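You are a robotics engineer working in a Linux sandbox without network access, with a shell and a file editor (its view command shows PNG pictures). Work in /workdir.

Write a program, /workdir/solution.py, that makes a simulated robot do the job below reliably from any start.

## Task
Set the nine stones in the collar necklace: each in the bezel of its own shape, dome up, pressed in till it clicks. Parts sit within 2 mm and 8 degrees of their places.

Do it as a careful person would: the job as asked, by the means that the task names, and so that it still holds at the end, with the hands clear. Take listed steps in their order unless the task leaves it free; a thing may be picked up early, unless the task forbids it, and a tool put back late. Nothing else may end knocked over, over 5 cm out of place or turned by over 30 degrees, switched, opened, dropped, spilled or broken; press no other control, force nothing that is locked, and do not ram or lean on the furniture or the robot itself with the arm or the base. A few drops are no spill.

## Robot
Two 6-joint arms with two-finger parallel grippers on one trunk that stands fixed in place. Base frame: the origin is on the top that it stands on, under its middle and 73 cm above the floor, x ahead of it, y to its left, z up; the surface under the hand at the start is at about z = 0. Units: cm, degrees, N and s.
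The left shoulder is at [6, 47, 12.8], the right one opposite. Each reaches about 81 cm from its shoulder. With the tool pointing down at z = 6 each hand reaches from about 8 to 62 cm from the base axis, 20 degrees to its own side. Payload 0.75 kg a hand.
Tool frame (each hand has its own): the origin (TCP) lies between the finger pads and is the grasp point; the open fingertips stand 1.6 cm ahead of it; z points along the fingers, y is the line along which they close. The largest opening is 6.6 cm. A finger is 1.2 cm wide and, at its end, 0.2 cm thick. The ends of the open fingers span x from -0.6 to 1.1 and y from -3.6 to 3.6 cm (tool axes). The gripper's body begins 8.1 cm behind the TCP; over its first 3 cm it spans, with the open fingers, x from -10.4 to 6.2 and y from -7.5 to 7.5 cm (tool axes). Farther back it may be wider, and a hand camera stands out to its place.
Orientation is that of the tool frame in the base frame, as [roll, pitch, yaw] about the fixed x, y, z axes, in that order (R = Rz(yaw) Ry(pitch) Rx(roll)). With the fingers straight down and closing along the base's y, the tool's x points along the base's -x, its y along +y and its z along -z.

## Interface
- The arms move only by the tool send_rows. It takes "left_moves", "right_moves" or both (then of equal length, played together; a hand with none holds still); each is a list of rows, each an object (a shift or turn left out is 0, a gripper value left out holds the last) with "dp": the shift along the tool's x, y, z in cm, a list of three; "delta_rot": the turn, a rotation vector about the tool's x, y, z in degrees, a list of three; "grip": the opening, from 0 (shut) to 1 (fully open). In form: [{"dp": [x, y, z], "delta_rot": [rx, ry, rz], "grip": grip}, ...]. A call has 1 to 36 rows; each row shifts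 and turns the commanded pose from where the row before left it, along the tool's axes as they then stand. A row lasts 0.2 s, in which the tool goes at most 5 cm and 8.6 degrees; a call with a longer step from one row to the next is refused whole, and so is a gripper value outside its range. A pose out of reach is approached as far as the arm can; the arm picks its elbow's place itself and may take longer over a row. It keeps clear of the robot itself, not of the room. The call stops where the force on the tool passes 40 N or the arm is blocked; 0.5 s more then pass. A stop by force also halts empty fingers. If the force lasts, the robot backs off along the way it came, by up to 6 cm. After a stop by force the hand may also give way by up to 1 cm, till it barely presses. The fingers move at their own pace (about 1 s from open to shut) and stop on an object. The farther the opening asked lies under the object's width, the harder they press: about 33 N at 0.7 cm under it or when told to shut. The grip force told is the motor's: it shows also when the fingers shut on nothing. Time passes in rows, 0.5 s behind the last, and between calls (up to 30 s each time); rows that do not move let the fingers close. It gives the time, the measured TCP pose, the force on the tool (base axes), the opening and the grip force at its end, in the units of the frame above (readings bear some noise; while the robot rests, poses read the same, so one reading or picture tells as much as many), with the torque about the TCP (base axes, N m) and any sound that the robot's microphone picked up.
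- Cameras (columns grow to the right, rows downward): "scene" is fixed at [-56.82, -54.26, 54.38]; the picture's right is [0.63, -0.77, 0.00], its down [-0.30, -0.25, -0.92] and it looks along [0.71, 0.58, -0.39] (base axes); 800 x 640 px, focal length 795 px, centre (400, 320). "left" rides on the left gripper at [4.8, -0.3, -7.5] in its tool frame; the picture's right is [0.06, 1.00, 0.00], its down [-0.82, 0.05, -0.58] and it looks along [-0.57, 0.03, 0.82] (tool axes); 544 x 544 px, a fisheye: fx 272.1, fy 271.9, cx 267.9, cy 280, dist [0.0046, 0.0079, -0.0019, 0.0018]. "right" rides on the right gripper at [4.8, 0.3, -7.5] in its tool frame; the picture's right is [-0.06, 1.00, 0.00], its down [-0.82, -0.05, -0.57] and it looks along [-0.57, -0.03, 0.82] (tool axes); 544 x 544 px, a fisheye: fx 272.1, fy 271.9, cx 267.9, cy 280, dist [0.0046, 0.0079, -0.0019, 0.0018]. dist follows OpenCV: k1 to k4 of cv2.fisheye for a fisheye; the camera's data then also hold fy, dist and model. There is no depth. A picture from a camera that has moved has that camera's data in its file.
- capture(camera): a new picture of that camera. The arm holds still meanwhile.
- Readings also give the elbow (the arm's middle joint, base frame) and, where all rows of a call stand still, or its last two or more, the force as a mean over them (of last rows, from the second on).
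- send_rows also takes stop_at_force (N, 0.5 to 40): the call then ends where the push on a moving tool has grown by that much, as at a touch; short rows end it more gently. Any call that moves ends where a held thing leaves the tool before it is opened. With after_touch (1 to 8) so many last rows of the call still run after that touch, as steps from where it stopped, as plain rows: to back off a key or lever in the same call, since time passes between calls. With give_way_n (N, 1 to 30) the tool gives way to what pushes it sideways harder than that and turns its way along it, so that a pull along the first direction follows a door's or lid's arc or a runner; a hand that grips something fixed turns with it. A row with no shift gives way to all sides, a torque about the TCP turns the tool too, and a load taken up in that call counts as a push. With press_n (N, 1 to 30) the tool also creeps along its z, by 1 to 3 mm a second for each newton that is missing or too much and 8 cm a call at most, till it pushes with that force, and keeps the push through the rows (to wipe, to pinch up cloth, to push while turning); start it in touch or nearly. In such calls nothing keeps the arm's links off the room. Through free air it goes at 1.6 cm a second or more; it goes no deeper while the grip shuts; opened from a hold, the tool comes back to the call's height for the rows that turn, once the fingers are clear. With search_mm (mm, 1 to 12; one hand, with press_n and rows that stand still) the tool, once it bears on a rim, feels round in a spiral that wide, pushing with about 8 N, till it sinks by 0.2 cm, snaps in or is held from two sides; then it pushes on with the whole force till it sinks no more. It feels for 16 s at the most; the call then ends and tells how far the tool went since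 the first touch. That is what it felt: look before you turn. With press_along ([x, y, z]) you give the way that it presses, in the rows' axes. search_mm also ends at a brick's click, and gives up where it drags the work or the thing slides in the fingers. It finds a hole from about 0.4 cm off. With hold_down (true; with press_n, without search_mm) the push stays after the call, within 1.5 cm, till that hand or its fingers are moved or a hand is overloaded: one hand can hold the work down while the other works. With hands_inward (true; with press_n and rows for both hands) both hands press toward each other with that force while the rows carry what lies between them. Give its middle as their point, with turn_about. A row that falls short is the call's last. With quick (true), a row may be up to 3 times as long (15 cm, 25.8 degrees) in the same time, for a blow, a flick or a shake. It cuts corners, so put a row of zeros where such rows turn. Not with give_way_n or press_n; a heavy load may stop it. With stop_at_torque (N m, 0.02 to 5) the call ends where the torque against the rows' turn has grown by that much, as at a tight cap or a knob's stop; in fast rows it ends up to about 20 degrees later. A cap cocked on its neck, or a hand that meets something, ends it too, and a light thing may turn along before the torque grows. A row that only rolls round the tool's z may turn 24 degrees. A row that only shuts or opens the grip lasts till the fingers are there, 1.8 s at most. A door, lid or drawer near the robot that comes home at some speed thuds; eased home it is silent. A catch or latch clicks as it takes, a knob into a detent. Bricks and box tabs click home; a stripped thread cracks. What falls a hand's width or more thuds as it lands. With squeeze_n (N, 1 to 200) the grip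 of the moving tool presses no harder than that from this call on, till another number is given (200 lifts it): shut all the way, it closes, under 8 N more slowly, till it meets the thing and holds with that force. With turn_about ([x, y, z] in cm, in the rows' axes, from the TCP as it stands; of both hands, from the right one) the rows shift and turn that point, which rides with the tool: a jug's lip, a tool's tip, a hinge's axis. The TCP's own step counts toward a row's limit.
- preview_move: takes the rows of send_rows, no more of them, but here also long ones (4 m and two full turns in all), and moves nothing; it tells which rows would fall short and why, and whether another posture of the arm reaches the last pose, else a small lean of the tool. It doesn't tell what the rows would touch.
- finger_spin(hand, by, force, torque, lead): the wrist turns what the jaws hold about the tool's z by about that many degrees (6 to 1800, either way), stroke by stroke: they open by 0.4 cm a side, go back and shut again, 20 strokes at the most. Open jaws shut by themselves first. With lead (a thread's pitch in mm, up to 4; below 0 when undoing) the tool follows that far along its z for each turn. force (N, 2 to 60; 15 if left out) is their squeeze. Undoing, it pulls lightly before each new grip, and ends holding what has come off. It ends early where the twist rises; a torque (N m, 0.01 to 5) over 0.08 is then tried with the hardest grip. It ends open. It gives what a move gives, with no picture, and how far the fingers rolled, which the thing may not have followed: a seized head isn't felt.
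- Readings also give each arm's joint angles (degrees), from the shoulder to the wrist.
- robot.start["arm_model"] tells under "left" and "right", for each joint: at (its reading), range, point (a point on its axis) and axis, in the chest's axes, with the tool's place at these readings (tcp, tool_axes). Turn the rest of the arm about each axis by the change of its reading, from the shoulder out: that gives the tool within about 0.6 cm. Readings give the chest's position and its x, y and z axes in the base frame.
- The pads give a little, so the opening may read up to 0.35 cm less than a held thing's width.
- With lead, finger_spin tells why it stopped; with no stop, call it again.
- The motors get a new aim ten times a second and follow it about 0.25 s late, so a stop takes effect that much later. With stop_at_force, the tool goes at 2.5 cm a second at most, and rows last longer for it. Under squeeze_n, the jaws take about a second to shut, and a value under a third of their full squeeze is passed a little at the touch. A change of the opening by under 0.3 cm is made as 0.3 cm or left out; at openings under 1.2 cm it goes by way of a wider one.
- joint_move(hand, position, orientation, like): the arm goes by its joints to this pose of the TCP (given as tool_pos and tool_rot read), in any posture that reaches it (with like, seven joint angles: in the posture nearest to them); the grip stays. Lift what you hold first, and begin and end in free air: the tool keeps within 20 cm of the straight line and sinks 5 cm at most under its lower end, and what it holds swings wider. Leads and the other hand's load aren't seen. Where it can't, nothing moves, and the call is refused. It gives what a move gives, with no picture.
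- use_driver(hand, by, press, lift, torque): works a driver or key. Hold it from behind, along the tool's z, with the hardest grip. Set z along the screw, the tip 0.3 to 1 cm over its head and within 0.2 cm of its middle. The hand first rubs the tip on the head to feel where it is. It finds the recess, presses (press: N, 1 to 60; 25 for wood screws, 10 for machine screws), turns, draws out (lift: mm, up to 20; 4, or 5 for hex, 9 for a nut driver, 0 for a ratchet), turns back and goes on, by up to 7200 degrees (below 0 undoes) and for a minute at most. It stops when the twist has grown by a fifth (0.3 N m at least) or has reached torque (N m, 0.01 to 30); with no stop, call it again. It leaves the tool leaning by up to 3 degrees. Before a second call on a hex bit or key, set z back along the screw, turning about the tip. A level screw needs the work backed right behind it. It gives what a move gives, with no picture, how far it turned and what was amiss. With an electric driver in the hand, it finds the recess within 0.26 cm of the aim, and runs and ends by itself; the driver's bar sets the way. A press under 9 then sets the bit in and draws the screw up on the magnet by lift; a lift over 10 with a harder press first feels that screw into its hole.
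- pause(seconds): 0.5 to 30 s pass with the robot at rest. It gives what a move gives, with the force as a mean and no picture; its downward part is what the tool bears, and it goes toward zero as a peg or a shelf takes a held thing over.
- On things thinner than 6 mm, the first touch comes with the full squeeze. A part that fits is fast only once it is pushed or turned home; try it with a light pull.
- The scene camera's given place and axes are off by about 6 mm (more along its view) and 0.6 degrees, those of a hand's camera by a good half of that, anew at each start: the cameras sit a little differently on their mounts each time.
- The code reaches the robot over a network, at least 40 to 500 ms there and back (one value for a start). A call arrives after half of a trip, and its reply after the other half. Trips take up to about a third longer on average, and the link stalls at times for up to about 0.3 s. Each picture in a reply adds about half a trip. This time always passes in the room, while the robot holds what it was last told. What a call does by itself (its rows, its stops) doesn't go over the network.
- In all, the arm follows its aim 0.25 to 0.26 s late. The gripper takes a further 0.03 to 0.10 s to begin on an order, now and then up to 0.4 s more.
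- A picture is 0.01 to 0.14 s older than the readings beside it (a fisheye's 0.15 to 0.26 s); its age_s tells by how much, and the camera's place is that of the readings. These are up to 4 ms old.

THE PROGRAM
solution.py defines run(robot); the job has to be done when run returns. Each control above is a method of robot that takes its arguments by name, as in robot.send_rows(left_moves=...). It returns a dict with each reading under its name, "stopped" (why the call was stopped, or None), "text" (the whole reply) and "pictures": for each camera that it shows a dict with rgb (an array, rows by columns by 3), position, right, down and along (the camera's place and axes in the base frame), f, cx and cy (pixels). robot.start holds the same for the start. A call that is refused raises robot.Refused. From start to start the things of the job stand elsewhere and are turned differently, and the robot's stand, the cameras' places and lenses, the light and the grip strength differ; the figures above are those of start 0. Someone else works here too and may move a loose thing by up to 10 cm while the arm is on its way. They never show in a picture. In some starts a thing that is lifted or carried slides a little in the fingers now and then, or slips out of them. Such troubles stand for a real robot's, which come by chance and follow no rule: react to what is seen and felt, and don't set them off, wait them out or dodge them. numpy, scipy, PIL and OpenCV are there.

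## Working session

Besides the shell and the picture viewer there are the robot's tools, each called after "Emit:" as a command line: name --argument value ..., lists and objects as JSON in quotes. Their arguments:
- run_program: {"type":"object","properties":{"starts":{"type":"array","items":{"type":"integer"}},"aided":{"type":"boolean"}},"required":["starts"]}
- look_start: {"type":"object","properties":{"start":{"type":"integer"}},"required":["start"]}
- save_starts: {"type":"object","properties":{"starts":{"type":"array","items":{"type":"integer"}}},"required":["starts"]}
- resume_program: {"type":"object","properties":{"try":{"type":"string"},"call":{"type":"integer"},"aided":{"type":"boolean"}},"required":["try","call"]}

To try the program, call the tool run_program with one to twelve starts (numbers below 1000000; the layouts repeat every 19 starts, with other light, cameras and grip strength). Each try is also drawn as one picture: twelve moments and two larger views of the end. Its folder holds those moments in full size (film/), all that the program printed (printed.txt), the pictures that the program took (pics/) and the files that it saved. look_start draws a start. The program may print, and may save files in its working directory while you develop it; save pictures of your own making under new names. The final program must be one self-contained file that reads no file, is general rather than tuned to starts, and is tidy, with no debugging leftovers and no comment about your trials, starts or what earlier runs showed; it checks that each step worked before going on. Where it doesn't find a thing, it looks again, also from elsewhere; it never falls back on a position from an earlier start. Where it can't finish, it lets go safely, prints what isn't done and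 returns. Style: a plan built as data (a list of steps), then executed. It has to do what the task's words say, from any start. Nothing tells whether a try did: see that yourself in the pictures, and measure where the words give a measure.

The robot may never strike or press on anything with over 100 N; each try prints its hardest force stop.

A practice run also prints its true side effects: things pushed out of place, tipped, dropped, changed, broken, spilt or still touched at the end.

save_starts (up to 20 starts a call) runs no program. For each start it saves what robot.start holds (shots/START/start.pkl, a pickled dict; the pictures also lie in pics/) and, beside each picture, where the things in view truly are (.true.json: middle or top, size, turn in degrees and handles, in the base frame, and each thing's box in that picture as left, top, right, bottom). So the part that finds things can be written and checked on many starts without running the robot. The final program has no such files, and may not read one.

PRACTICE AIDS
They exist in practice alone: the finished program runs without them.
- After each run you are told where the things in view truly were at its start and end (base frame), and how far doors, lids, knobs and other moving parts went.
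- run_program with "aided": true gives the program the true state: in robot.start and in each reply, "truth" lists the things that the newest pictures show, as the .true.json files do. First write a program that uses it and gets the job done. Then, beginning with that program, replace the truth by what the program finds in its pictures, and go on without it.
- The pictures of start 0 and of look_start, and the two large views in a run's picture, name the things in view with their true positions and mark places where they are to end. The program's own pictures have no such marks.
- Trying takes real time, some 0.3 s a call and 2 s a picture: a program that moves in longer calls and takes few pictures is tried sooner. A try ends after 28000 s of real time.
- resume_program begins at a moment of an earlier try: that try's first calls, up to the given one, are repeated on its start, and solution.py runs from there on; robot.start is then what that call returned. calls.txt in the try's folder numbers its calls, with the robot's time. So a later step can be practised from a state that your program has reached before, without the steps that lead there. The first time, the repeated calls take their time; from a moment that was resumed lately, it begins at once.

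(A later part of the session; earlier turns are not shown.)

```bash
cd /workdir; cat dev/p1_geometry.py; cat dev/p3_arm.py
```

```text
"""Set nine stones in the bezels of a collar necklace.

The necklace's outline serves as the reference: fitted to the hand cameras' pictures, it gives each
arm's true pose, from which the errors of the arm's readings are worked out. A stone is found by its
colour, measured by its outline, gripped by its wall, measured again in the fingers right over its
bezel, lowered in and pressed till it clicks.

Lengths are in cm, angles in degrees, forces in N. A pose is a 4 x 4 matrix; a twist is a shift and a
rotation vector, six numbers.
"""
from dataclasses import dataclass, field

import cv2
import numpy as np
from scipy import ndimage, optimize
from scipy.interpolate import CubicSpline
from scipy.spatial.transform import Rotation


# ---------------------------------------------------------------------------------------------------
# Poses

def pose(shift=(0, 0, 0), turn=(0, 0, 0)):
    matrix = np.eye(4)
    matrix[:3, :3] = cv2.Rodrigues(np.radians(np.asarray(turn, float)))[0]
    matrix[:3, 3] = shift
    return matrix


def level(shift, yaw=0.0):
    return pose(shift, (0, 0, yaw))


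def from_twist(twist):
    return pose(twist[:3], twist[3:])


def to_twist(matrix):
    return np.r_[matrix[:3, 3], Rotation.from_matrix(matrix[:3, :3]).as_rotvec(degrees=True)]


def inverse(matrix):
    return np.linalg.inv(matrix)


def transform(matrix, points):
    return np.asarray(points) @ matrix[:3, :3].T + matrix[:3, 3]


def yaw_of(matrix):
    return np.degrees(np.arctan2(matrix[1, 0], matrix[0, 0]))


def tilt_of(matrix):
    return np.degrees(np.arccos(np.clip(matrix[2, 2], -1, 1)))


def wrap(angle, period=360.0):
    return (angle + period / 2) % period - period / 2


def raised(matrix, by):
    return pose((0, 0, by)) @ matrix


def at_height(matrix, z):
    return raised(matrix, z - matrix[2, 3])


def apart(a, b):
    """Level distance between two poses."""
    return np.linalg.norm(a[:2, 3] - b[:2, 3])


def unit(vectors):
    return vectors / np.maximum(np.linalg.norm(vectors, axis=-1, keepdims=True), 1e-9)


def across(vectors):
    """Plane vectors, turned clockwise by a right angle."""
    return np.stack([vectors[..., 1], -vectors[..., 0]], -1)


def with_z(xy, z):
    return np.c_[xy, np.broadcast_to(z, len(xy))]


FACE_DOWN = pose(turn=(180, 0, 0))


# ---------------------------------------------------------------------------------------------------
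# Shapes of the parts. A stone's frame lies in the middle of its flat foot. The necklace's frame lies
# on the table under the middle of its pad, with x towards the clasp; a set stone has the same axes.

STONE_WALL, STONE_HEIGHT = 1.08, 1.4
BOARD_TOP, BOARD_RIM, PAD_TOP, PLATE_TOP, BEZEL_RIM, SEAT = 0.9, 1.2, 2.4, 2.58, 2.9, 2.6
PAD_HALF = np.array([10.0, 10.8])
BEZEL_PLAY = 0.045
COLOUR_FRINGE = 0.048  # a stone's colour ends this far inside its true outline


def circle(count):
    angles = np.arange(count) * 2 * np.pi / count
    return np.c_[np.cos(angles), np.sin(angles)]


def rounded_polygon(sides, apothem, corner):
    angles = (np.arange(sides)[:, None] + 0.5) * 2 * np.pi / sides
    centres = (apothem - corner) / np.cos(np.pi / sides) * np.exp(1j * angles)
    points = (centres + corner * np.exp(1j * (angles + np.linspace(-1, 1, 5) * np.pi / sides))).ravel()
    return np.c_[points.real, points.imag]


def teardrop():
    radii = [1.679, 1.455, 1.245, 1.191, 1.251, 1.409, 1.563, 1.608, 1.598]
    spline = CubicSpline(np.arange(17) * np.pi / 8, radii + radii[-2::-1], bc_type="periodic")
    return circle(48) * spline(np.arange(48) * np.pi / 24)[:, None]


def trace(loop, spacing):
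    """Walks round a closed polygon: each point's two corners, its share of the second, its normal."""
    edges = np.roll(loop, -1, 0) - loop
    lengths = np.linalg.norm(edges, axis=1)
    ends = np.r_[0, np.cumsum(lengths)]
    along = np.arange(0, ends[-1], spacing)
    first = np.searchsorted(ends, along, "right") - 1
    share = ((along - ends[first]) / lengths[first])[:, None]
    normals = across(unit(edges[first]))
    normals *= np.sign(np.sum((loop[first] - loop.mean(0)) * normals, axis=1))[:, None]
    return first, (first + 1) % len(loop), share, normals


@dataclass(eq=False)
class Shape:
    name: str
    outline: np.ndarray
    period: float  # the turn after which it looks the same
    hues: tuple
    grip_yaws: range  # directions, in its frame, that the tool's x may take
    grip_x: float = 0.0  # where it is widest
    mesh: np.ndarray = field(init=False)

    def __post_init__(self):
        seen = self.outline - COLOUR_FRINGE * unit(self.outline)
        rings = [with_z(seen, 0.0)]
        for angle in np.radians([0, 30, 45, 60, 89]):
            z = STONE_WALL + (STONE_HEIGHT - STONE_WALL) * np.sin(angle) ** 1.43
            rings.append(with_z(seen * (0.505 + 0.495 * np.cos(angle) ** 1.43), z))
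        self.mesh = np.vstack(rings)

    @property
    def radius(self):
        return np.linalg.norm(self.outline, axis=1).mean()

    def width(self, grip_yaw):
        return np.ptp(self.outline @ level((0, 0, 0), grip_yaw)[:2, 1])


TEARDROP = Shape("teardrop", teardrop(), 360, (155, 198), range(0, 360, 180), -0.45)
OVAL = Shape("oval", circle(48) * [1.25, 0.9], 180, (-15, 20), range(0, 360, 180))
SQUARE = Shape("square", rounded_polygon(4, 0.9, 0.33), 90, (208, 242), range(0, 360, 90))
HEXAGON = Shape("hexagonal", rounded_polygon(6, 0.95, 0.09), 60, (36, 66), range(30, 360, 60))
ROUND = Shape("round", circle(48) * 0.85, 15, (248, 305), range(0, 360, 15))
SHAPES = (TEARDROP, OVAL, SQUARE, HEXAGON, ROUND)


@dataclass(eq=False)
class Bezel:
    shape: Shape
    x: float
    y: float

    @property
    def seat(self):
        return pose((self.x, self.y, SEAT))


BEZELS = [Bezel(TEARDROP, -5.821, 0.0)] + [
    Bezel(shape, x, side * y)
    for shape, x, y in ((OVAL, -4.663, 3.216), (SQUARE, -2.756, 5.754), (HEXAGON, -0.124, 7.25), (ROUND, 2.762, 7.607))
    for side in (1, -1)]


def plate_edges():
    """The outer and the inner arc of the collar's plate."""
    outer, inner = np.radians(np.linspace(75, 285, 106)), np.radians(np.linspace(85, 275, 76))
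    bulge = 1 + 0.013 * np.cos(3 * outer) + 0.003 * np.cos(4 * outer)
    return (np.c_[1.775 + 10.015 * bulge * np.cos(outer), 9.014 * bulge * np.sin(outer)],
            np.c_[2.537 + 5.84 * np.cos(inner), 6.306 * np.sin(inner)])


def necklace_edges(empty_bezels):
    """Rows of x, y, the direction from light to dark, the height seen from either side, and a weight."""
    parts = []

    def add(xy, to_dark, z_from_light, z_from_dark, weight):
        parts.append(np.c_[xy, to_dark, np.tile([z_from_light, z_from_dark, weight], (len(xy), 1))])

    for arc, side in zip(plate_edges(), (1, -1)):
        add(arc, side * across(unit(np.gradient(arc, axis=0))), PLATE_TOP, 2.51, 1.0)
    for bezel in empty_bezels:
        outline = bezel.shape.outline
        first, second, share, normals = trace(outline, 0.2)
        xy = outline[first] * (1 - share) + outline[second] * share + BEZEL_PLAY * normals
        add(xy + [bezel.x, bezel.y], -normals, BEZEL_RIM, 2.85, 0.7)
    for normal in np.array([[1, 0], [0, 1], [-1, 0], [0, -1]]):
        xy = (normal + np.linspace(-0.9, 0.9, 40)[:, None] * across(normal)) * PAD_HALF
        add(xy, np.tile(-normal, (len(xy), 1)), 0.77, 2.12, 0.3)
    return np.vstack(parts)


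# A finger, in the tool's frame with y counted from its pad: the two corners of its tip, and a point on
# each of the two long edges that the hand's camera sees.
FINGER = np.array([[0.882, 0.005, 1.6], [-0.14, -0.017, 1.6], [1.493, 1.7, -1.795], [-1.799, 0.446, -3.0]])
FINGERTIP = np.array([0.3, 0.0, 1.6])
FULL_OPENING = 6.6


# ---------------------------------------------------------------------------------------------------
# Arms. The hand's frame lies between the fingertips, with x towards the camera and z up the fingers.

HAND = pose(FINGERTIP) @ FACE_DOWN  # in the tool's frame
MOVING_JOINTS = [0, 1, 3, 4, 5, 6]  # of the seven that are read
STIFFNESS = np.array([43, 265, 227, 78, 37, 10.4])  # N m for each radian that a joint is held off its aim
ELBOW_WEIGHT, HAND_WEIGHT = 5.5, 8.7
FRICTION = np.array([0.28, 0.12, 0.12, 0, 0, 0])  # how far a joint trails its aim
LOAD_FRICTION = np.array([0, 0.48, 0.48, 0, 0, 0])  # and by what share of its sag besides
STICKING = np.array([0.05, 0.05, 0.06, 0, 0, 0])  # a joint doesn't follow a smaller step
SCATTER = np.array([0.06, 0.13, 0.17, 0.1, 0.18, 0.22])  # of where a joint comes to rest
# What the readings may be off by: the six joints, the arm's stand and the hand on the wrist.
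ERROR_SIGMAS = np.r_[1, 0.7, 1, 3, 3, 3, 3, 3, 1.2, 0.2, 0.2, 4, 0.15, 0.15, 0.15, 0.35, 0.35, 0.35]
SIGHTING_SIGMAS = np.array([0.03, 0.03, 0.04, 0.15, 0.15, 0.15])
ROW_SHIFT, ROW_TURN, MOST_ROWS = 3.2, 6.5, 36
BODY_MARGIN = 0.6  # kept from where the robot itself would stop the hand
STILL = {"dp": [0, 0, 0]}


class Trouble(Exception):
    """A step did not work."""


def row(start, end):
    step = to_twist(inverse(start) @ end)
    return {"dp": step[:3].tolist(), "delta_rot": step[3:].tolist()}


class Lag:
    """Learns, with a Kalman filter for each joint, by how much more than expected its aim has to lead it:
    at all times, and along the way that it turns."""

    def __init__(self):
        self.state = np.zeros((6, 2))
        self.spread = np.zeros((6, 2, 2))
        self.doubt(0.3)

    def lead(self, way):
        return self.state[:, 0] + way * self.state[:, 1]

    def doubt(self, by):
        self.spread[:, 0, 0] += by ** 2
        self.spread[:, 1, 1] += (0.5 * by * (FRICTION > 0)) ** 2

    def learn(self, step, way, short):
        size = min(abs(step[:5]).max() + 0.2 * abs(step[5]), 50)
        self.doubt(0.025 + 0.003 * size)
        terms = np.c_[np.ones(6), way] * ((way != 0) | (FRICTION == 0))[:, None]
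        gain = np.einsum("jab,jb->ja", self.spread, terms)
        variance = np.sum(gain * terms, axis=1) + SCATTER ** 2 + (0.004 * size) ** 2
        self.state += gain * (np.clip(short, -0.6, 0.6) / variance)[:, None]
        self.spread -= np.einsum("ja,jb,j->jab", gain, gain, 1 / variance)


class Arm:
    """One arm: where its hand truly is, what its camera sees, and moves that allow for its soft joints."""

    def __init__(self, robot, side):
        self.robot, self.side = robot, side
        self.sign = 1 if side == "left" else -1
        start, model = robot.start, robot.start["arm_model"][side]
        chest = pose(start["chest position"])
        chest[:3, :3] = np.transpose(start["chest axes"])
        self.zero = np.array(model["at"])[MOVING_JOINTS]
        self.limits = np.array(model["range"])[MOVING_JOINTS]
        self.pivots = transform(chest, model["point"])[MOVING_JOINTS]
        self.axes = unit(np.array(model["axis"])[MOVING_JOINTS] @ chest[:3, :3].T)
        self.tool = chest @ pose(model["tcp"])
        self.tool[:3, :3] = Rotation.from_matrix(chest[:3, :3] @ np.transpose(model["tool_axes"])).as_matrix()
        self.clicks = 0
        self.read(start)

        self.lag = Lag()
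        self.aim = None  # the commanded pose, where it is known
        self.mount = inverse(self.reading) @ camera_pose(start["pictures"][side])
        self.finger_fits, self.sightings = [], []
        self.errors, self.centre = np.zeros(len(ERROR_SIGMAS)), np.eye(4)

    # Kinematics

    def chain(self, joints):
        """The tool's pose as it is read at these joint angles, and each joint's axis and a point on it."""
        link, axes, pivots = np.eye(4), [], []
        for axis, pivot, angle in zip(self.axes, self.pivots, joints - self.zero):
            axes.append(link[:3, :3] @ axis)
            pivots.append(transform(link, pivot))
            turn = pose(turn=axis * angle)
            turn[:3, 3] = pivot - turn[:3, :3] @ pivot
            link = link @ turn
        return link @ self.tool, np.array(axes), np.array(pivots)

    def tool_and_slopes(self, joints):
        tool, axes, pivots = self.chain(joints)
        return tool, np.c_[np.radians(np.cross(axes, tool[:3, 3] - pivots)), axes].T

    def solve(self, tool, joints):
        """The joint angles, near the given ones, at which the tool is read at this pose."""
        for _ in range(40):
            now, slopes = self.tool_and_slopes(joints)
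            miss = np.r_[tool[:3, 3] - now[:3, 3], to_twist(tool @ inverse(now))[3:]]
            step = np.linalg.solve(slopes.T @ slopes + 1e-6 * np.eye(6), slopes.T @ miss)
            joints = joints + step * 10 / max(abs(step).max(), 10)
            if abs(step).max() < 1e-4:
                break
        return joints

    def ends(self, errors):
        """What comes before and what after the chain of joints, to give the hand's true pose."""
        return self.centre @ from_twist(errors[6:12]) @ inverse(self.centre), from_twist(errors[12:]) @ HAND

    def hand_at(self, joints, errors):
        before, after = self.ends(errors)
        return before @ self.chain(joints + errors[:6])[0] @ after

    def tool_for(self, hand):
        before, after = self.ends(self.errors)
        return inverse(before) @ hand @ inverse(after)

    def joints_for(self, hand):
        joints = self.solve(self.tool_for(hand), self.joints) - self.errors[:6]
        return np.r_[joints[:5], wrap(joints[5])]

    @property
    def hand(self):
        return self.hand_at(self.joints, self.errors)

    def spare_reach(self, hand):
        """How much farther the arm could stretch with its hand at this pose."""
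        shoulder, elbow, wrist = self.pivots[[1, 2, 4]]
        there = transform(self.tool_for(hand) @ inverse(self.tool), wrist)
        return np.linalg.norm(elbow - shoulder) + np.linalg.norm(wrist - elbow) - np.linalg.norm(there - shoulder)

    def reaches(self, hand):
        if self.spare_reach(hand) < 0.6:
            return False
        joints = self.joints_for(hand)
        return bool(np.all((joints > self.limits[:, 0] + 2) & (joints < self.limits[:, 1] - 2)))

    def path(self, first, last):
        """Joint angles, a set for each row, that take the tool in a straight line from one set to another."""
        unrolled = np.r_[np.ones(5), 0]
        start, end = self.chain(first * unrolled)[0], self.chain(last * unrolled)[0]
        shift, turn, roll = end[:3, 3] - start[:3, 3], to_twist(end @ inverse(start))[3:], last[5] - first[5]
        roll_axis = self.chain(first)[1][5]
        size = max(np.linalg.norm(shift) / ROW_SHIFT, np.linalg.norm(turn + roll * roll_axis) / ROW_TURN)
        count = 2 if size < 1 else int(np.ceil(size + 2))
        paces = np.minimum(np.minimum(np.arange(count) + 1, count - np.arange(count)), 3)
        joints, path = first * unrolled, []
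        for share in np.cumsum(paces) / paces.sum():
            tool = pose(turn=share * turn) @ start
            tool[:3, 3] = start[:3, 3] + share * shift
            joints = self.solve(tool, joints)
            path.append(joints + (1 - unrolled) * (first[5] + share * roll))
        return path

    def without_sticking(self, goal):
        """Nearly the same place, reached with no joint making a step that it wouldn't follow."""
        slopes = self.tool_and_slopes(goal)[1] * np.array([1, 1, 0.5, 0.03, 0.03, 0.03])[:, None]
        step = wanted = goal - self.joints
        free = np.ones(6, bool)
        while np.any(small := free & (abs(step) < STICKING)):
            free[np.argmax(small)] = False
            step = np.zeros(6)
            step[free] = np.linalg.lstsq(slopes[:, free], slopes @ wanted, rcond=None)[0]
        return self.joints + step

    def aim_for(self, joints, way=0, force=0):
        """The pose to command, so that the joints, turning this way, rest at these angles and push down."""
        tool, axes, pivots = self.chain(joints)

        def give(point, weight):
            return np.degrees(np.sum(axes * np.cross(point - pivots, (0, 0, -weight)), axis=1) / 100 / STIFFNESS)

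        sag = give(pivots[2], ELBOW_WEIGHT) * (np.arange(6) < 2) + give((pivots[4] + tool[:3, 3]) / 2, HAND_WEIGHT)
        lead = way * (FRICTION + LOAD_FRICTION * abs(sag)) + self.lag.lead(way)
        return self.chain(joints - sag + lead + give(tool[:3, 3], force))[0]

    # Seeing

    @property
    def calibrated(self):
        return len(self.sightings) >= 3 and bool(self.finger_fits)

    def picture(self, data):
        return Picture(data, self.hand @ inverse(HAND) @ self.mount, self.mount, self.opening)

    def look(self):
        return self.picture(self.robot.capture(camera=self.side)["pictures"][self.side])

    def measure_mount(self, data):
        """Works out, from a picture of the open fingers, where the camera sits on the hand."""
        fit = fit_fingers(self.picture(data), self.mount, self.opening)
        if fit.match > 0.5:
            self.finger_fits.append(fit)
            self.mount[:3, 3] = np.average([inverse(fit.pose)[:3, 3] for fit in self.finger_fits], axis=0,
                                           weights=[fit.match ** 12 for fit in self.finger_fits])

    def calibrate(self, necklace, fit):
        """Adds a sighting of the necklace, and works out the readings' errors anew from all of them."""
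        if not self.sightings:
            self.centre = necklace
        whiten = inverse(np.linalg.cholesky(fit.spread + np.diag(SIGHTING_SIGMAS ** 2)))
        self.sightings.append((self.joints, necklace, inverse(fit.pose), whiten))

        def misses(errors):
            rows = [errors / ERROR_SIGMAS]
            for joints, where, camera, weights in self.sightings:
                expected = inverse(self.hand_at(joints, errors) @ inverse(HAND) @ self.mount) @ where
                rows.append(weights @ to_twist(camera @ expected))
            return np.concatenate(rows)

        self.errors = optimize.least_squares(misses, self.errors, loss="soft_l1", f_scale=2, ftol=1e-5).x

    # Moving

    def read(self, reply):
        self.reading = pose(reply[f"{self.side}_tool_pos"])
        self.reading[:3, :3] = Rotation.from_euler("xyz", reply[f"{self.side}_tool_rot"], degrees=True).as_matrix()
        self.joints = self.solve(self.reading, np.array(reply[f"{self.side}_joint angles"])[MOVING_JOINTS])
        self.opening = reply[f"{self.side}_width"]
        self.clicks += any(line.startswith("heard") and ("snap" in line or "click" in line)
                           for line in reply.get("text", "").splitlines())

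    def send(self, rows):
        for first in range(0, len(rows), MOST_ROWS):
            reply = self.robot.send_rows(**{f"{self.side}_moves": rows[first:first + MOST_ROWS]})
            self.read(reply)
            if reply["stopped"] or "out of reach" in reply["text"]:
                self.aim = None
                raise Trouble(f"the {self.side} arm didn't finish its move ({reply['stopped'] or 'out of reach'})")

    def know_aim(self):
        """Rows count from the commanded pose, which isn't read: where it isn't known, it is set anew."""
        if self.aim is None:
            aim = self.aim_for(self.joints)
            angles = Rotation.from_matrix(aim[:3, :3]).as_euler("xyz", degrees=True)
            try:
                self.read(self.robot.joint_move(hand=self.side, position=aim[:3, 3].tolist(), orientation=angles.tolist(),
                                                like=np.insert(self.joints, 2, 0).tolist()))
                self.aim = aim
            except self.robot.Refused:
                self.aim = self.reading

    def rows_to(self, aim, least=1):
        start, whole = self.aim, to_twist(inverse(self.aim) @ aim)
        count = max(int(max(np.linalg.norm(whole[:3]) / 4.8, np.linalg.norm(whole[3:]) / 8.4)) + 1, least)
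        aims = [start @ from_twist(whole * step / count) for step in range(count + 1)]
        self.aim = aim
        return list(map(row, aims, aims[1:]))

    def clears_body(self, hands):
        """Whether the hand can go through these poses, and a little nearer to the robot, without meeting it."""
        if not all(map(self.reaches, hands)):
            return False
        self.know_aim()
        corners = [self.joints] + [self.joints_for(hand) for hand in hands]
        aims = [self.aim]
        for joints in (j for leg in zip(corners, corners[1:]) for j in self.path(*leg)[::-4][::-1]):
            aim = self.aim_for(joints)
            to_body = min((self.pivots[0, :2] - aim[:2, 3], -aim[:2, 3]), key=np.linalg.norm)
            aims.append(pose(np.r_[BODY_MARGIN * unit(to_body), 0]) @ aim)
        reply = self.robot.preview_move(**{f"{self.side}_moves": list(map(row, aims, aims[1:]))[:MOST_ROWS]})
        return "fall short" not in reply["text"]

    def move(self, hand, opening=None, touching=False):
        """Moves the hand to a true pose, and learns from where it comes to rest unless it may touch there."""
        if not self.reaches(hand):
            raise Trouble(f"the {self.side} arm doesn't reach {hand[:3, 3].round(1)}")
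        self.know_aim()
        start, goal = self.joints, self.without_sticking(self.joints_for(hand))
        rows, way, last = [], np.zeros(6), start
        for joints in self.path(start, goal):
            moved = abs(joints - last) > 0.9 * STICKING
            way, last = np.where(moved, np.sign(joints - last), way), np.where(moved, joints, last)
            rows += self.rows_to(self.aim_for(joints, way))
        if opening is not None:
            rows[0]["grip"] = min(opening / FULL_OPENING, 1)
        self.send(rows + [STILL] * 2)
        if not touching:
            self.lag.learn(goal - start, way, goal - self.joints)

    def miss(self, hand):
        """How far the hand is from a pose, sideways or in height."""
        return max(apart(self.hand, hand), abs(self.hand[2, 3] - hand[2, 3]) / 1.5)

    def come_down(self, hand, within):
        """Reaches a pose exactly: from above, so that no joint has to turn back, and anew if it is missed."""
        for _ in range(4):
            self.move(raised(hand, 0.6))
            self.move(hand)
            if self.miss(hand) < within:
                return
        if self.miss(hand) > 3 * within:
            raise Trouble(f"the {self.side} hand didn't get to {hand[:3, 3].round(1)}")

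    def push(self, hand, force):
        """Aims so far beyond a pose that the soft joints, held there, push straight down with this force."""
        goal = self.joints_for(hand)
        way = np.sign(self.joints_for(raised(hand, -1)) - goal) * (LOAD_FRICTION > 0) * (force > 0)
        self.know_aim()
        self.send(self.rows_to(self.aim_for(goal, way, force), 4) + [STILL] * 2)

    def grip(self, opening):
        self.send([{"grip": min(opening / FULL_OPENING, 1)}])
```

```bash
cd /workdir; cat dev/p4_job.py
```

```text
# ---------------------------------------------------------------------------------------------------
# The job

GRIP_HEIGHT = 0.4  # of the fingertips over the foot of the stone that they hold
GRIP_ROOM = 1.0  # the fingers open this much wider than a stone to take it
RESTING = 2.7  # height of a stone's foot in its bezel before it is pressed
CARRY = 5.0  # height of a carried stone's foot
TRAVEL = 5.8  # least height of the empty fingertips on their way
PUSHES = (8, 20, 26, 32)
BOARD_HALF = np.array([13.0, 27.0])
LEANS = (0, 15, -15, 28, -28)  # of the hand about its closing line, to get past the robot's body
LOOKOUTS = ((24, 20, 27), (36, 24, 24), (14, 24, 24), (28, 4, 19), (40, 10, 16))  # for the left hand
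PARKED = (32, 47, 20)
FREE_SPOTS = ((-7.8, -8.6), (-7.8, 8.6), (2.5, -2.5), (2.5, 2.5))  # on the pad, in the necklace's frame
MOST_SETBACKS = 6  # for one bezel


@dataclass(eq=False)
class Stone:
    shape: Shape
    pose: np.ndarray


@dataclass(eq=False)
class Order:
    """A stone on its way to its bezel, or to a free spot first."""
    stone: Stone
    bezel: Bezel
    arm: Arm
    spot: np.ndarray = None
    held: np.ndarray = None  # the stone's pose in the hand's frame
    width: float = None  # the opening that is read while it is held


def outside_box(points, frame, half):
    """Level distance of points from a rectangle, below zero inside it."""
    beyond = abs(transform(inverse(frame), points)[:, :2]) - half
    return np.linalg.norm(np.maximum(beyond, 0), axis=1) + np.minimum(beyond.max(1), 0)


class Job:
    def __init__(self, robot):
        self.robot = robot
        self.arms = [Arm(robot, "right"), Arm(robot, "left")]
        self.necklace = self.board = None
        self.views, self.loose = [], []
        self.filled, self.clicked = {}, set()  # filled tells the order that brought each bezel its stone
        self.setbacks = dict.fromkeys(BEZELS, 0)
        self.in_hand = None  # the order whose stone is being carried
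        self.searched = self.inspected = False

    @property
    def empty(self):
        return [bezel for bezel in BEZELS if bezel not in self.filled]

    def seat(self, bezel):
        return self.necklace @ bezel.seat

    def goal(self, order):
        return self.seat(order.bezel) if order.spot is None else order.spot

    def support_at(self, point):
        """The height of the foot of a stone at this point, if it isn't on the bare table."""
        if outside_box([point], self.necklace, PAD_HALF)[0] > 0:
            return BOARD_TOP
        on_plate = any(apart(self.seat(bezel), pose(point)) < 2.6 for bezel in BEZELS)
        return RESTING + 0.05 if on_plate else PAD_TOP

    # Getting about

    def way_to(self, arm, hand, height=TRAVEL):
        """Poses that take the hand over all that is on the table, and past the robot's body; or None."""
        if apart(arm.hand, hand) < 1.5 and abs(wrap(yaw_of(arm.hand) - yaw_of(hand))) < 20:
            return [hand] if arm.clears_body([hand]) else None
        for over in (height, height + 4, height + 9):
            way = [at_height(end, over) for end in (arm.hand, hand) if end[2, 3] < over - 0.5] + [hand]
            if arm.clears_body(way):
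                return way
        return None

    def travel(self, arm, hand, opening=None, height=TRAVEL):
        way = self.way_to(arm, hand, height)
        if way is None:
            raise Trouble(f"the {arm.side} hand has no way to {hand[:3, 3].round(1)}")
        for corner in way:
            arm.move(corner, opening if apart(corner, hand) < 1e-6 else None)

    def hand_over(self, arm, point):
        """An upright pose of the hand over a point, as low as it travels and with little turning."""
        for height in (TRAVEL, TRAVEL + 3, TRAVEL + 7):
            hands = [level((*point[:2], height), yaw_of(arm.hand) + turn) for turn in sorted(range(-165, 181, 15), key=abs)]
            for hand in sorted(filter(arm.reaches, hands), key=lambda hand: abs(arm.joints_for(hand)[5]) > 160):
                if self.way_to(arm, hand):
                    return hand
        raise Trouble(f"the {arm.side} hand can't get over {np.round(point[:2], 1)}")

    def go_to(self, arm, place):
        self.travel(arm, level(np.multiply(place, (1, arm.sign, 1)), 180), FULL_OPENING)

    def park(self, arm):
        if apart(arm.hand, level(np.multiply(PARKED, (1, arm.sign, 1)))) > 5:
            self.go_to(arm, PARKED)

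    def make_room_for(self, arm):
        for other in self.arms:
            if other is not arm:
                self.park(other)

    # The necklace

    def sight_necklace(self, arm, picture):
        """The necklace's pose in the camera's frame, or None. Each sighting calibrates the arm further."""
        edges = necklace_edges(self.empty)

        def guesses():
            if arm.sightings:
                yield self.necklace, 0.0
                yield self.necklace, 1.5
            yield search_necklace(picture)[1], 1.2

        for guess, doubt in guesses():
            fit = fit_necklace(picture, guess, edges, doubt)
            if fit.match > 0.7 and fit.points > 70:
                break
        else:
            return None
        seen = picture.camera @ fit.pose
        if self.necklace is None:
            seen = level(picture.camera[:3, 3], yaw_of(seen)) @ pose(-inverse(fit.pose)[:3, 3])
            self.necklace = self.board = at_height(seen, 0)
        elif len(arm.sightings) >= 3 and apart(seen, self.necklace) > 1:
            self.necklace = at_height(level(seen[:3, 3], yaw_of(seen)), 0)
        arm.calibrate(self.necklace, fit)
        return fit.pose

    def look_with_open_hand(self, arm):
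        data = self.robot.capture(camera=arm.side)["pictures"][arm.side]
        arm.measure_mount(data)
        self.views.append((arm, arm.joints, arm.picture(data)))
        return self.sight_necklace(arm, self.views[-1][2]) is not None

    def find_necklace(self, arm):
        self.make_room_for(arm)
        for place in LOOKOUTS:
            self.go_to(arm, place)
            if self.look_with_open_hand(arm):
                return
        raise Trouble("the necklace wasn't found")

    def calibrate(self, arm):
        """Sights the necklace from near by, with the hand turned either way."""
        for x, heading in ((4, 180), (-3, 0), (0, 90 * arm.sign), (0, 180)):
            hand = level(self.necklace[:3, 3] + [x, 7 * arm.sign, 10], heading)
            if not arm.calibrated and arm.reaches(hand):
                self.travel(arm, hand)
                self.look_with_open_hand(arm)
        if not arm.calibrated:
            raise Trouble(f"the {arm.side} arm couldn't be calibrated")

    # Finding stones

    def new_spots(self, picture, shape, but=None):
        """Pixels and rough poses of what shows of this shape's colour and is no known stone, but this one."""
        known = [(stone.pose, 2.5) for stone in self.loose if stone.shape is shape and stone is not but]
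        known += [(self.seat(bezel), 1.8) for bezel in self.filled if bezel.shape is shape]
        spots = []
        for pixel in colour_spots(picture, shape):
            def foot_at(z):
                return level(picture.point_at(pixel, z + 0.6) - [0, 0, 0.6])

            if all(apart(foot_at(place[2, 3]), place) > margin for place, margin in known):
                place = foot_at(self.support_at(foot_at(PAD_TOP)[:3, 3]))
                spots.append((pixel, foot_at(0) if place[2, 3] < 1 and on_wood(picture, shape, place) else place))
        return spots

    def note_stones(self, picture, but=None):
        for shape in SHAPES:
            if shape is not but:
                self.loose += [Stone(shape, place) for _, place in self.new_spots(picture, shape)]

    def stones_missing(self):
        return any(sum(s.shape is shape for s in self.loose) < sum(b.shape is shape for b in self.empty)
                   for shape in SHAPES)

    def find_stones(self):
        for arm, joints, picture in reversed(self.views):
            picture.camera = arm.hand_at(joints, arm.errors) @ inverse(HAND) @ arm.mount
            self.note_stones(picture)
        self.views = []
        arms = sorted(self.arms, key=lambda arm: abs(arm.hand[1, 3]))
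        for place in LOOKOUTS:
            for arm in arms:
                if self.stones_missing():
                    self.make_room_for(arm)
                    self.go_to(arm, place)
                    self.note_stones(arm.look())
        self.searched = True

    def measure(self, arm, stone):
        """Measures the stone of this shape that shows nearest to its last place. Tells whether one does."""
        picture = arm.look()
        found = [measure_stone(picture, stone.shape, pixel, place[2, 3])
                 for pixel, place in self.new_spots(picture, stone.shape, stone) if apart(place, stone.pose) < 12]
        found = [seen for seen, match in found if match > 0.6]
        if not found:
            return False
        stone.pose = min(found, key=lambda seen: apart(seen, stone.pose))
        self.note_stones(picture, stone.shape)
        return True

    # Choosing grips

    def finger_room(self, hand, opening, stone):
        """How near the fingers come to anything but this stone."""
        points = transform(hand, [(x * (0.6 + 0.3 * z), side * (opening / 2 + 0.2 + 0.45 * z), z)
                                  for x in (-1, 0, 1) for side in (-1, 1) for z in (0, 0.45, 0.9)])
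        things = [(outside_box(points, self.board, BOARD_HALF), BOARD_RIM),
                  (outside_box(points, self.necklace, PAD_HALF), PAD_TOP)]
        stones = [(s.shape, s.pose) for s in self.loose if s is not stone]
        stones += [(bezel.shape, self.seat(bezel)) for bezel in self.filled]
        for shape, place in stones:
            things.append((np.linalg.norm(points[:, :2] - place[:2, 3], axis=1) - shape.radius - 0.1,
                           place[2, 3] + STONE_HEIGHT))
        return min(np.where(points[:, 2] < top, distance, np.inf).min() for distance, top in things)

    def grip_cost(self, arm, hand, opening, stone):
        """How awkward a grip is; infinite where the arm can't take it."""
        if not arm.reaches(at_height(hand, TRAVEL)):
            return np.inf
        return max(abs(arm.joints_for(hand)[5]) - 155, 0) / 5 + 8 * max(0.7 - self.finger_room(hand, opening, stone), 0)

    def choose_grip(self, order):
        """The hand's pose to take the stone, the stone's pose in the hand that this gives, and its width."""
        arm, stone, shape, goal = order.arm, order.stone, order.stone.shape, self.goal(order)
        inwards = np.degrees(np.arctan2(*(transform(self.necklace, (-1.5, 0, 0)) - goal[:3, 3])[1::-1]))
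        for lean in LEANS:
            grips, taking, setting = {}, {}, {}
            for yaw in shape.grip_yaws:
                height = GRIP_HEIGHT + 0.4 * np.sin(np.radians(abs(lean)))
                grips[yaw] = level((shape.grip_x, 0, height), yaw) @ pose(turn=(0, lean, 0))
                take, put = stone.pose @ grips[yaw], goal @ grips[yaw]
                taking[yaw] = self.grip_cost(arm, take, shape.width(yaw) + GRIP_ROOM, stone)
                taking[yaw] += abs(wrap(yaw_of(take) - yaw_of(arm.hand))) / 120
                setting[yaw] = self.grip_cost(arm, put, shape.width(yaw) + 0.2, stone)
                setting[yaw] += 1 - np.cos(np.radians(yaw_of(put) - inwards))
            choices = [min((taking[a] + setting[b], a, b) for b in grips if (a - b) % shape.period == 0) for a in grips]
            for cost, take, put in sorted(choices):
                if np.isfinite(cost) and self.way_to(arm, stone.pose @ grips[take]):
                    return stone.pose @ grips[take], inverse(grips[put]), shape.width(take)
        raise Trouble(f"no grip was found for a {shape.name} stone")

    # Setting a stone

    def pick_up(self, order):
        arm, stone = order.arm, order.stone
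        self.make_room_for(arm)
        for _ in range(4):
            self.travel(arm, self.hand_over(arm, stone.pose[:3, 3]), FULL_OPENING)
            if not self.measure(arm, stone):
                self.forget(stone)
                raise Trouble(f"a {stone.shape.name} stone isn't where it was")
            if apart(stone.pose, arm.hand) < 3:
                break
        hand, held, width = self.choose_grip(order)
        over = raised(hand, STONE_HEIGHT - GRIP_HEIGHT + 0.35)
        self.travel(arm, at_height(hand, max(over[2, 3] + 1.2, 4.8)), width + GRIP_ROOM, 4.8)
        arm.move(over)
        if arm.miss(over) > 0.18:
            arm.come_down(over, 0.18)
        arm.move(hand)
        if arm.miss(hand) > 0.13:
            arm.come_down(hand, 0.1)
        arm.grip(0)
        self.forget(stone)
        if not -0.45 < arm.opening - width < 0.25:
            raise Trouble(f"the grip on a {stone.shape.name} stone failed")
        order.held, order.width = pose((inverse(arm.hand) @ hand)[:3, 3] * (1, 0, 1)) @ held, arm.opening
        self.in_hand = order

    def forget(self, stone):
        self.loose.remove(stone)
        self.searched = False

    def measure_in_hand(self, order):
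        """Measures the stone in the fingers against the necklace, in one picture."""
        arm, shape = order.arm, order.stone.shape
        if abs(arm.opening - order.width) > 0.4:
            raise Trouble(f"a {shape.name} stone has left the fingers")
        picture = arm.look()
        guess = inverse(picture.camera) @ arm.hand @ order.held
        stone = fit_stone(picture, shape, guess, [0.4, 0.3, 0.04, 0.7, 1, 5], (12, 8, 6, 4, 2.5, 2))
        if stone.match < 0.5:
            raise Trouble(f"a {shape.name} stone doesn't show in the fingers")
        necklace = self.sight_necklace(arm, picture)
        camera = picture.camera if necklace is None else self.necklace @ inverse(necklace)
        order.held = inverse(arm.hand) @ camera @ stone.pose

    def carry(self, order):
        self.travel(order.arm, at_height(self.goal(order), CARRY) @ inverse(order.held), height=CARRY + GRIP_HEIGHT)
        self.measure_in_hand(order)

    def let_go(self, arm):
        self.in_hand = None
        arm.grip(arm.opening + 0.7)
        arm.move(raised(arm.hand, 1.2))
        arm.move(at_height(arm.hand, TRAVEL))

    def put_down(self, order):
        arm = order.arm
        hand = order.spot @ inverse(order.held)
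        arm.come_down(raised(hand, 0.3), 0.15)
        arm.move(raised(hand, -0.05), touching=True)
        self.let_go(arm)
        order.stone.pose = order.spot
        self.loose.append(order.stone)

    def lower_in(self, order):
        """Lowers the stone into its bezel. Where it stays on the rim, it is lifted and measured again."""
        arm = order.arm
        for attempt in range(3):
            if attempt:
                arm.move(raised(arm.hand, 1.0))
                self.carry(order)
            hand = at_height(self.seat(order.bezel), RESTING) @ inverse(order.held)
            arm.come_down(raised(hand, BEZEL_RIM - RESTING + 0.2), 0.08)
            arm.move(raised(hand, -0.18), touching=True)
            if arm.hand[2, 3] < hand[2, 3] + 0.25:
                break
        self.let_go(arm)
        self.filled[order.bezel] = order

    def check_seat(self, order):
        """Makes sure that the stone lies in its bezel."""
        arm, shape, bezel = order.arm, order.stone.shape, order.bezel
        picture = arm.look()
        necklace = self.sight_necklace(arm, picture)
        necklace = inverse(picture.camera) @ self.necklace if necklace is None else necklace
        resting = necklace @ at_height(bezel.seat, RESTING)
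        fit = fit_stone(picture, shape, resting, [0.3, 0.3, 0.08, 3, 3, 5])
        off = to_twist(inverse(resting) @ fit.pose)
        if fit.match < 0.6 or np.linalg.norm(off[:2]) > 0.2 or abs(off[5]) > 8:
            del self.filled[bezel]
            self.note_stones(picture)
            raise Trouble(f"a {shape.name} stone isn't in its bezel")

    def press(self, order):
        """Pushes the stone straight down with the shut fingertips, harder and harder, till it clicks."""
        arm, clicks = order.arm, order.arm.clicks
        top = at_height(self.hand_over(arm, self.seat(order.bezel)[:3, 3]), RESTING + STONE_HEIGHT)
        self.travel(arm, at_height(top, TRAVEL), 0)
        arm.come_down(raised(top, 0.3), 0.08)
        if arm.opening > 0.3:
            raise Trouble(f"the {arm.side} fingers don't shut")
        arm.move(raised(top, -0.1), touching=True)
        for force in PUSHES:
            if arm.clicks == clicks:
                arm.push(raised(top, -0.05), force)
        if arm.clicks > clicks:
            self.clicked.add(order.bezel)
        arm.push(top, 0)
        arm.move(raised(top, 0.8))
        arm.move(at_height(top, TRAVEL))
        if order.bezel not in self.clicked:
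            raise Trouble(f"a {order.stone.shape.name} stone didn't click")

    def hover_over_bezel(self, order):
        self.make_room_for(order.arm)
        self.travel(order.arm, self.hand_over(order.arm, self.seat(order.bezel)[:3, 3]), FULL_OPENING)

    def inspect(self):
        """Looks the necklace over from above: each stone that clicked has to show in its bezel."""
        arm = min(self.arms, key=lambda arm: abs(arm.hand[1, 3]))
        self.travel(arm, level(self.necklace[:3, 3] + [-3, 7 * arm.sign, 10], 180), FULL_OPENING)
        picture = arm.look()
        self.sight_necklace(arm, picture)
        self.inspected = True

    def recover(self):
        """Frees the hands after a step that didn't work. A stone that is still held is put down first."""
        order = self.in_hand
        if order and order.arm.opening > 1:
            order.spot = self.free_spot([order.arm])
            hand = at_height(self.hand_over(order.arm, order.spot[:3, 3]), PAD_TOP - order.held[2, 3])
            order.spot = hand @ order.held
            self.travel(order.arm, at_height(hand, TRAVEL))
            self.put_down(order)
        for arm in self.arms:
            if arm.hand[2, 3] < 8:
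                self.let_go(arm)

    # Planning

    def free_spot(self, arms):
        spots = [self.necklace @ level((x, y, PAD_TOP), 90) for x, y in FREE_SPOTS]
        return max(spots, key=lambda spot: (all(apart(spot, stone.pose) > 4 for stone in self.loose),
                                            min(arm.spare_reach(spot) for arm in arms)))

    def steps_for(self, stone, bezel):
        ends = [at_height(end, TRAVEL) for end in (stone.pose, self.seat(bezel))]
        arm = max(self.arms, key=lambda arm: min(map(arm.spare_reach, ends)))
        steps = []
        if min(map(arm.spare_reach, ends)) < 3:
            giver, arm = (max(self.arms, key=lambda arm: arm.spare_reach(end)) for end in ends)
            order = Order(stone, bezel, giver, self.free_spot((giver, arm)))
            steps += [(step, order) for step in (self.pick_up, self.carry, self.put_down)]
        order = Order(stone, bezel, arm)
        return steps + [(step, order) for step in (self.pick_up, self.carry, self.lower_in, self.check_seat, self.press)]

    def plan(self):
        """The steps that follow from what is known now, each a method with its arguments."""
        steps = [(step, arm) for arm in reversed(self.arms) if not arm.calibrated
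                 for step in (self.find_necklace, self.calibrate)]
        if steps or (self.stones_missing() and not self.searched):
            return steps + [(self.find_stones,)]
        wanted = [bezel for bezel in BEZELS if bezel not in self.clicked and self.setbacks[bezel] < MOST_SETBACKS]
        steps = [(step, self.filled[bezel]) for bezel in wanted if bezel in self.filled
                 for step in (self.hover_over_bezel, self.check_seat, self.press)]
        errands = []
        for shape in SHAPES:
            bezels = [bezel for bezel in wanted if bezel.shape is shape and bezel not in self.filled]
            stones = [stone for stone in self.loose if stone.shape is shape]
            ways = np.reshape([apart(self.seat(bezel), stone.pose) ** 2 for bezel in bezels for stone in stones],
                              (len(bezels), len(stones)))
            errands += [self.steps_for(stones[s], bezels[b]) for b, s in zip(*optimize.linear_sum_assignment(ways))]
        at_work = min(self.arms, key=lambda arm: abs(arm.hand[1, 3]))
        errands.sort(key=lambda errand: (errand[0][1].stone.pose[2, 3] < PAD_TOP - 0.5,
                                         sum(order.arm is not at_work for _, order in (errand[0], errand[-1]))))
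        steps += [step for errand in errands for step in errand]
        return steps if steps or self.inspected else [(self.inspect,)]


def run(robot):
    job = Job(robot)
    for _ in range(40):
        plan = job.plan()
        if not plan:
            break
        for step, *arguments in plan:
            try:
                step(*arguments)
            except Trouble as trouble:
                print(f"Trying again: {trouble}.")
                for order in arguments:
                    if isinstance(order, Order):
                        job.setbacks[order.bezel] += 1
                job.recover()
                break
    for arm in job.arms:
        job.park(arm)
    print("Set:", len(job.clicked))
```

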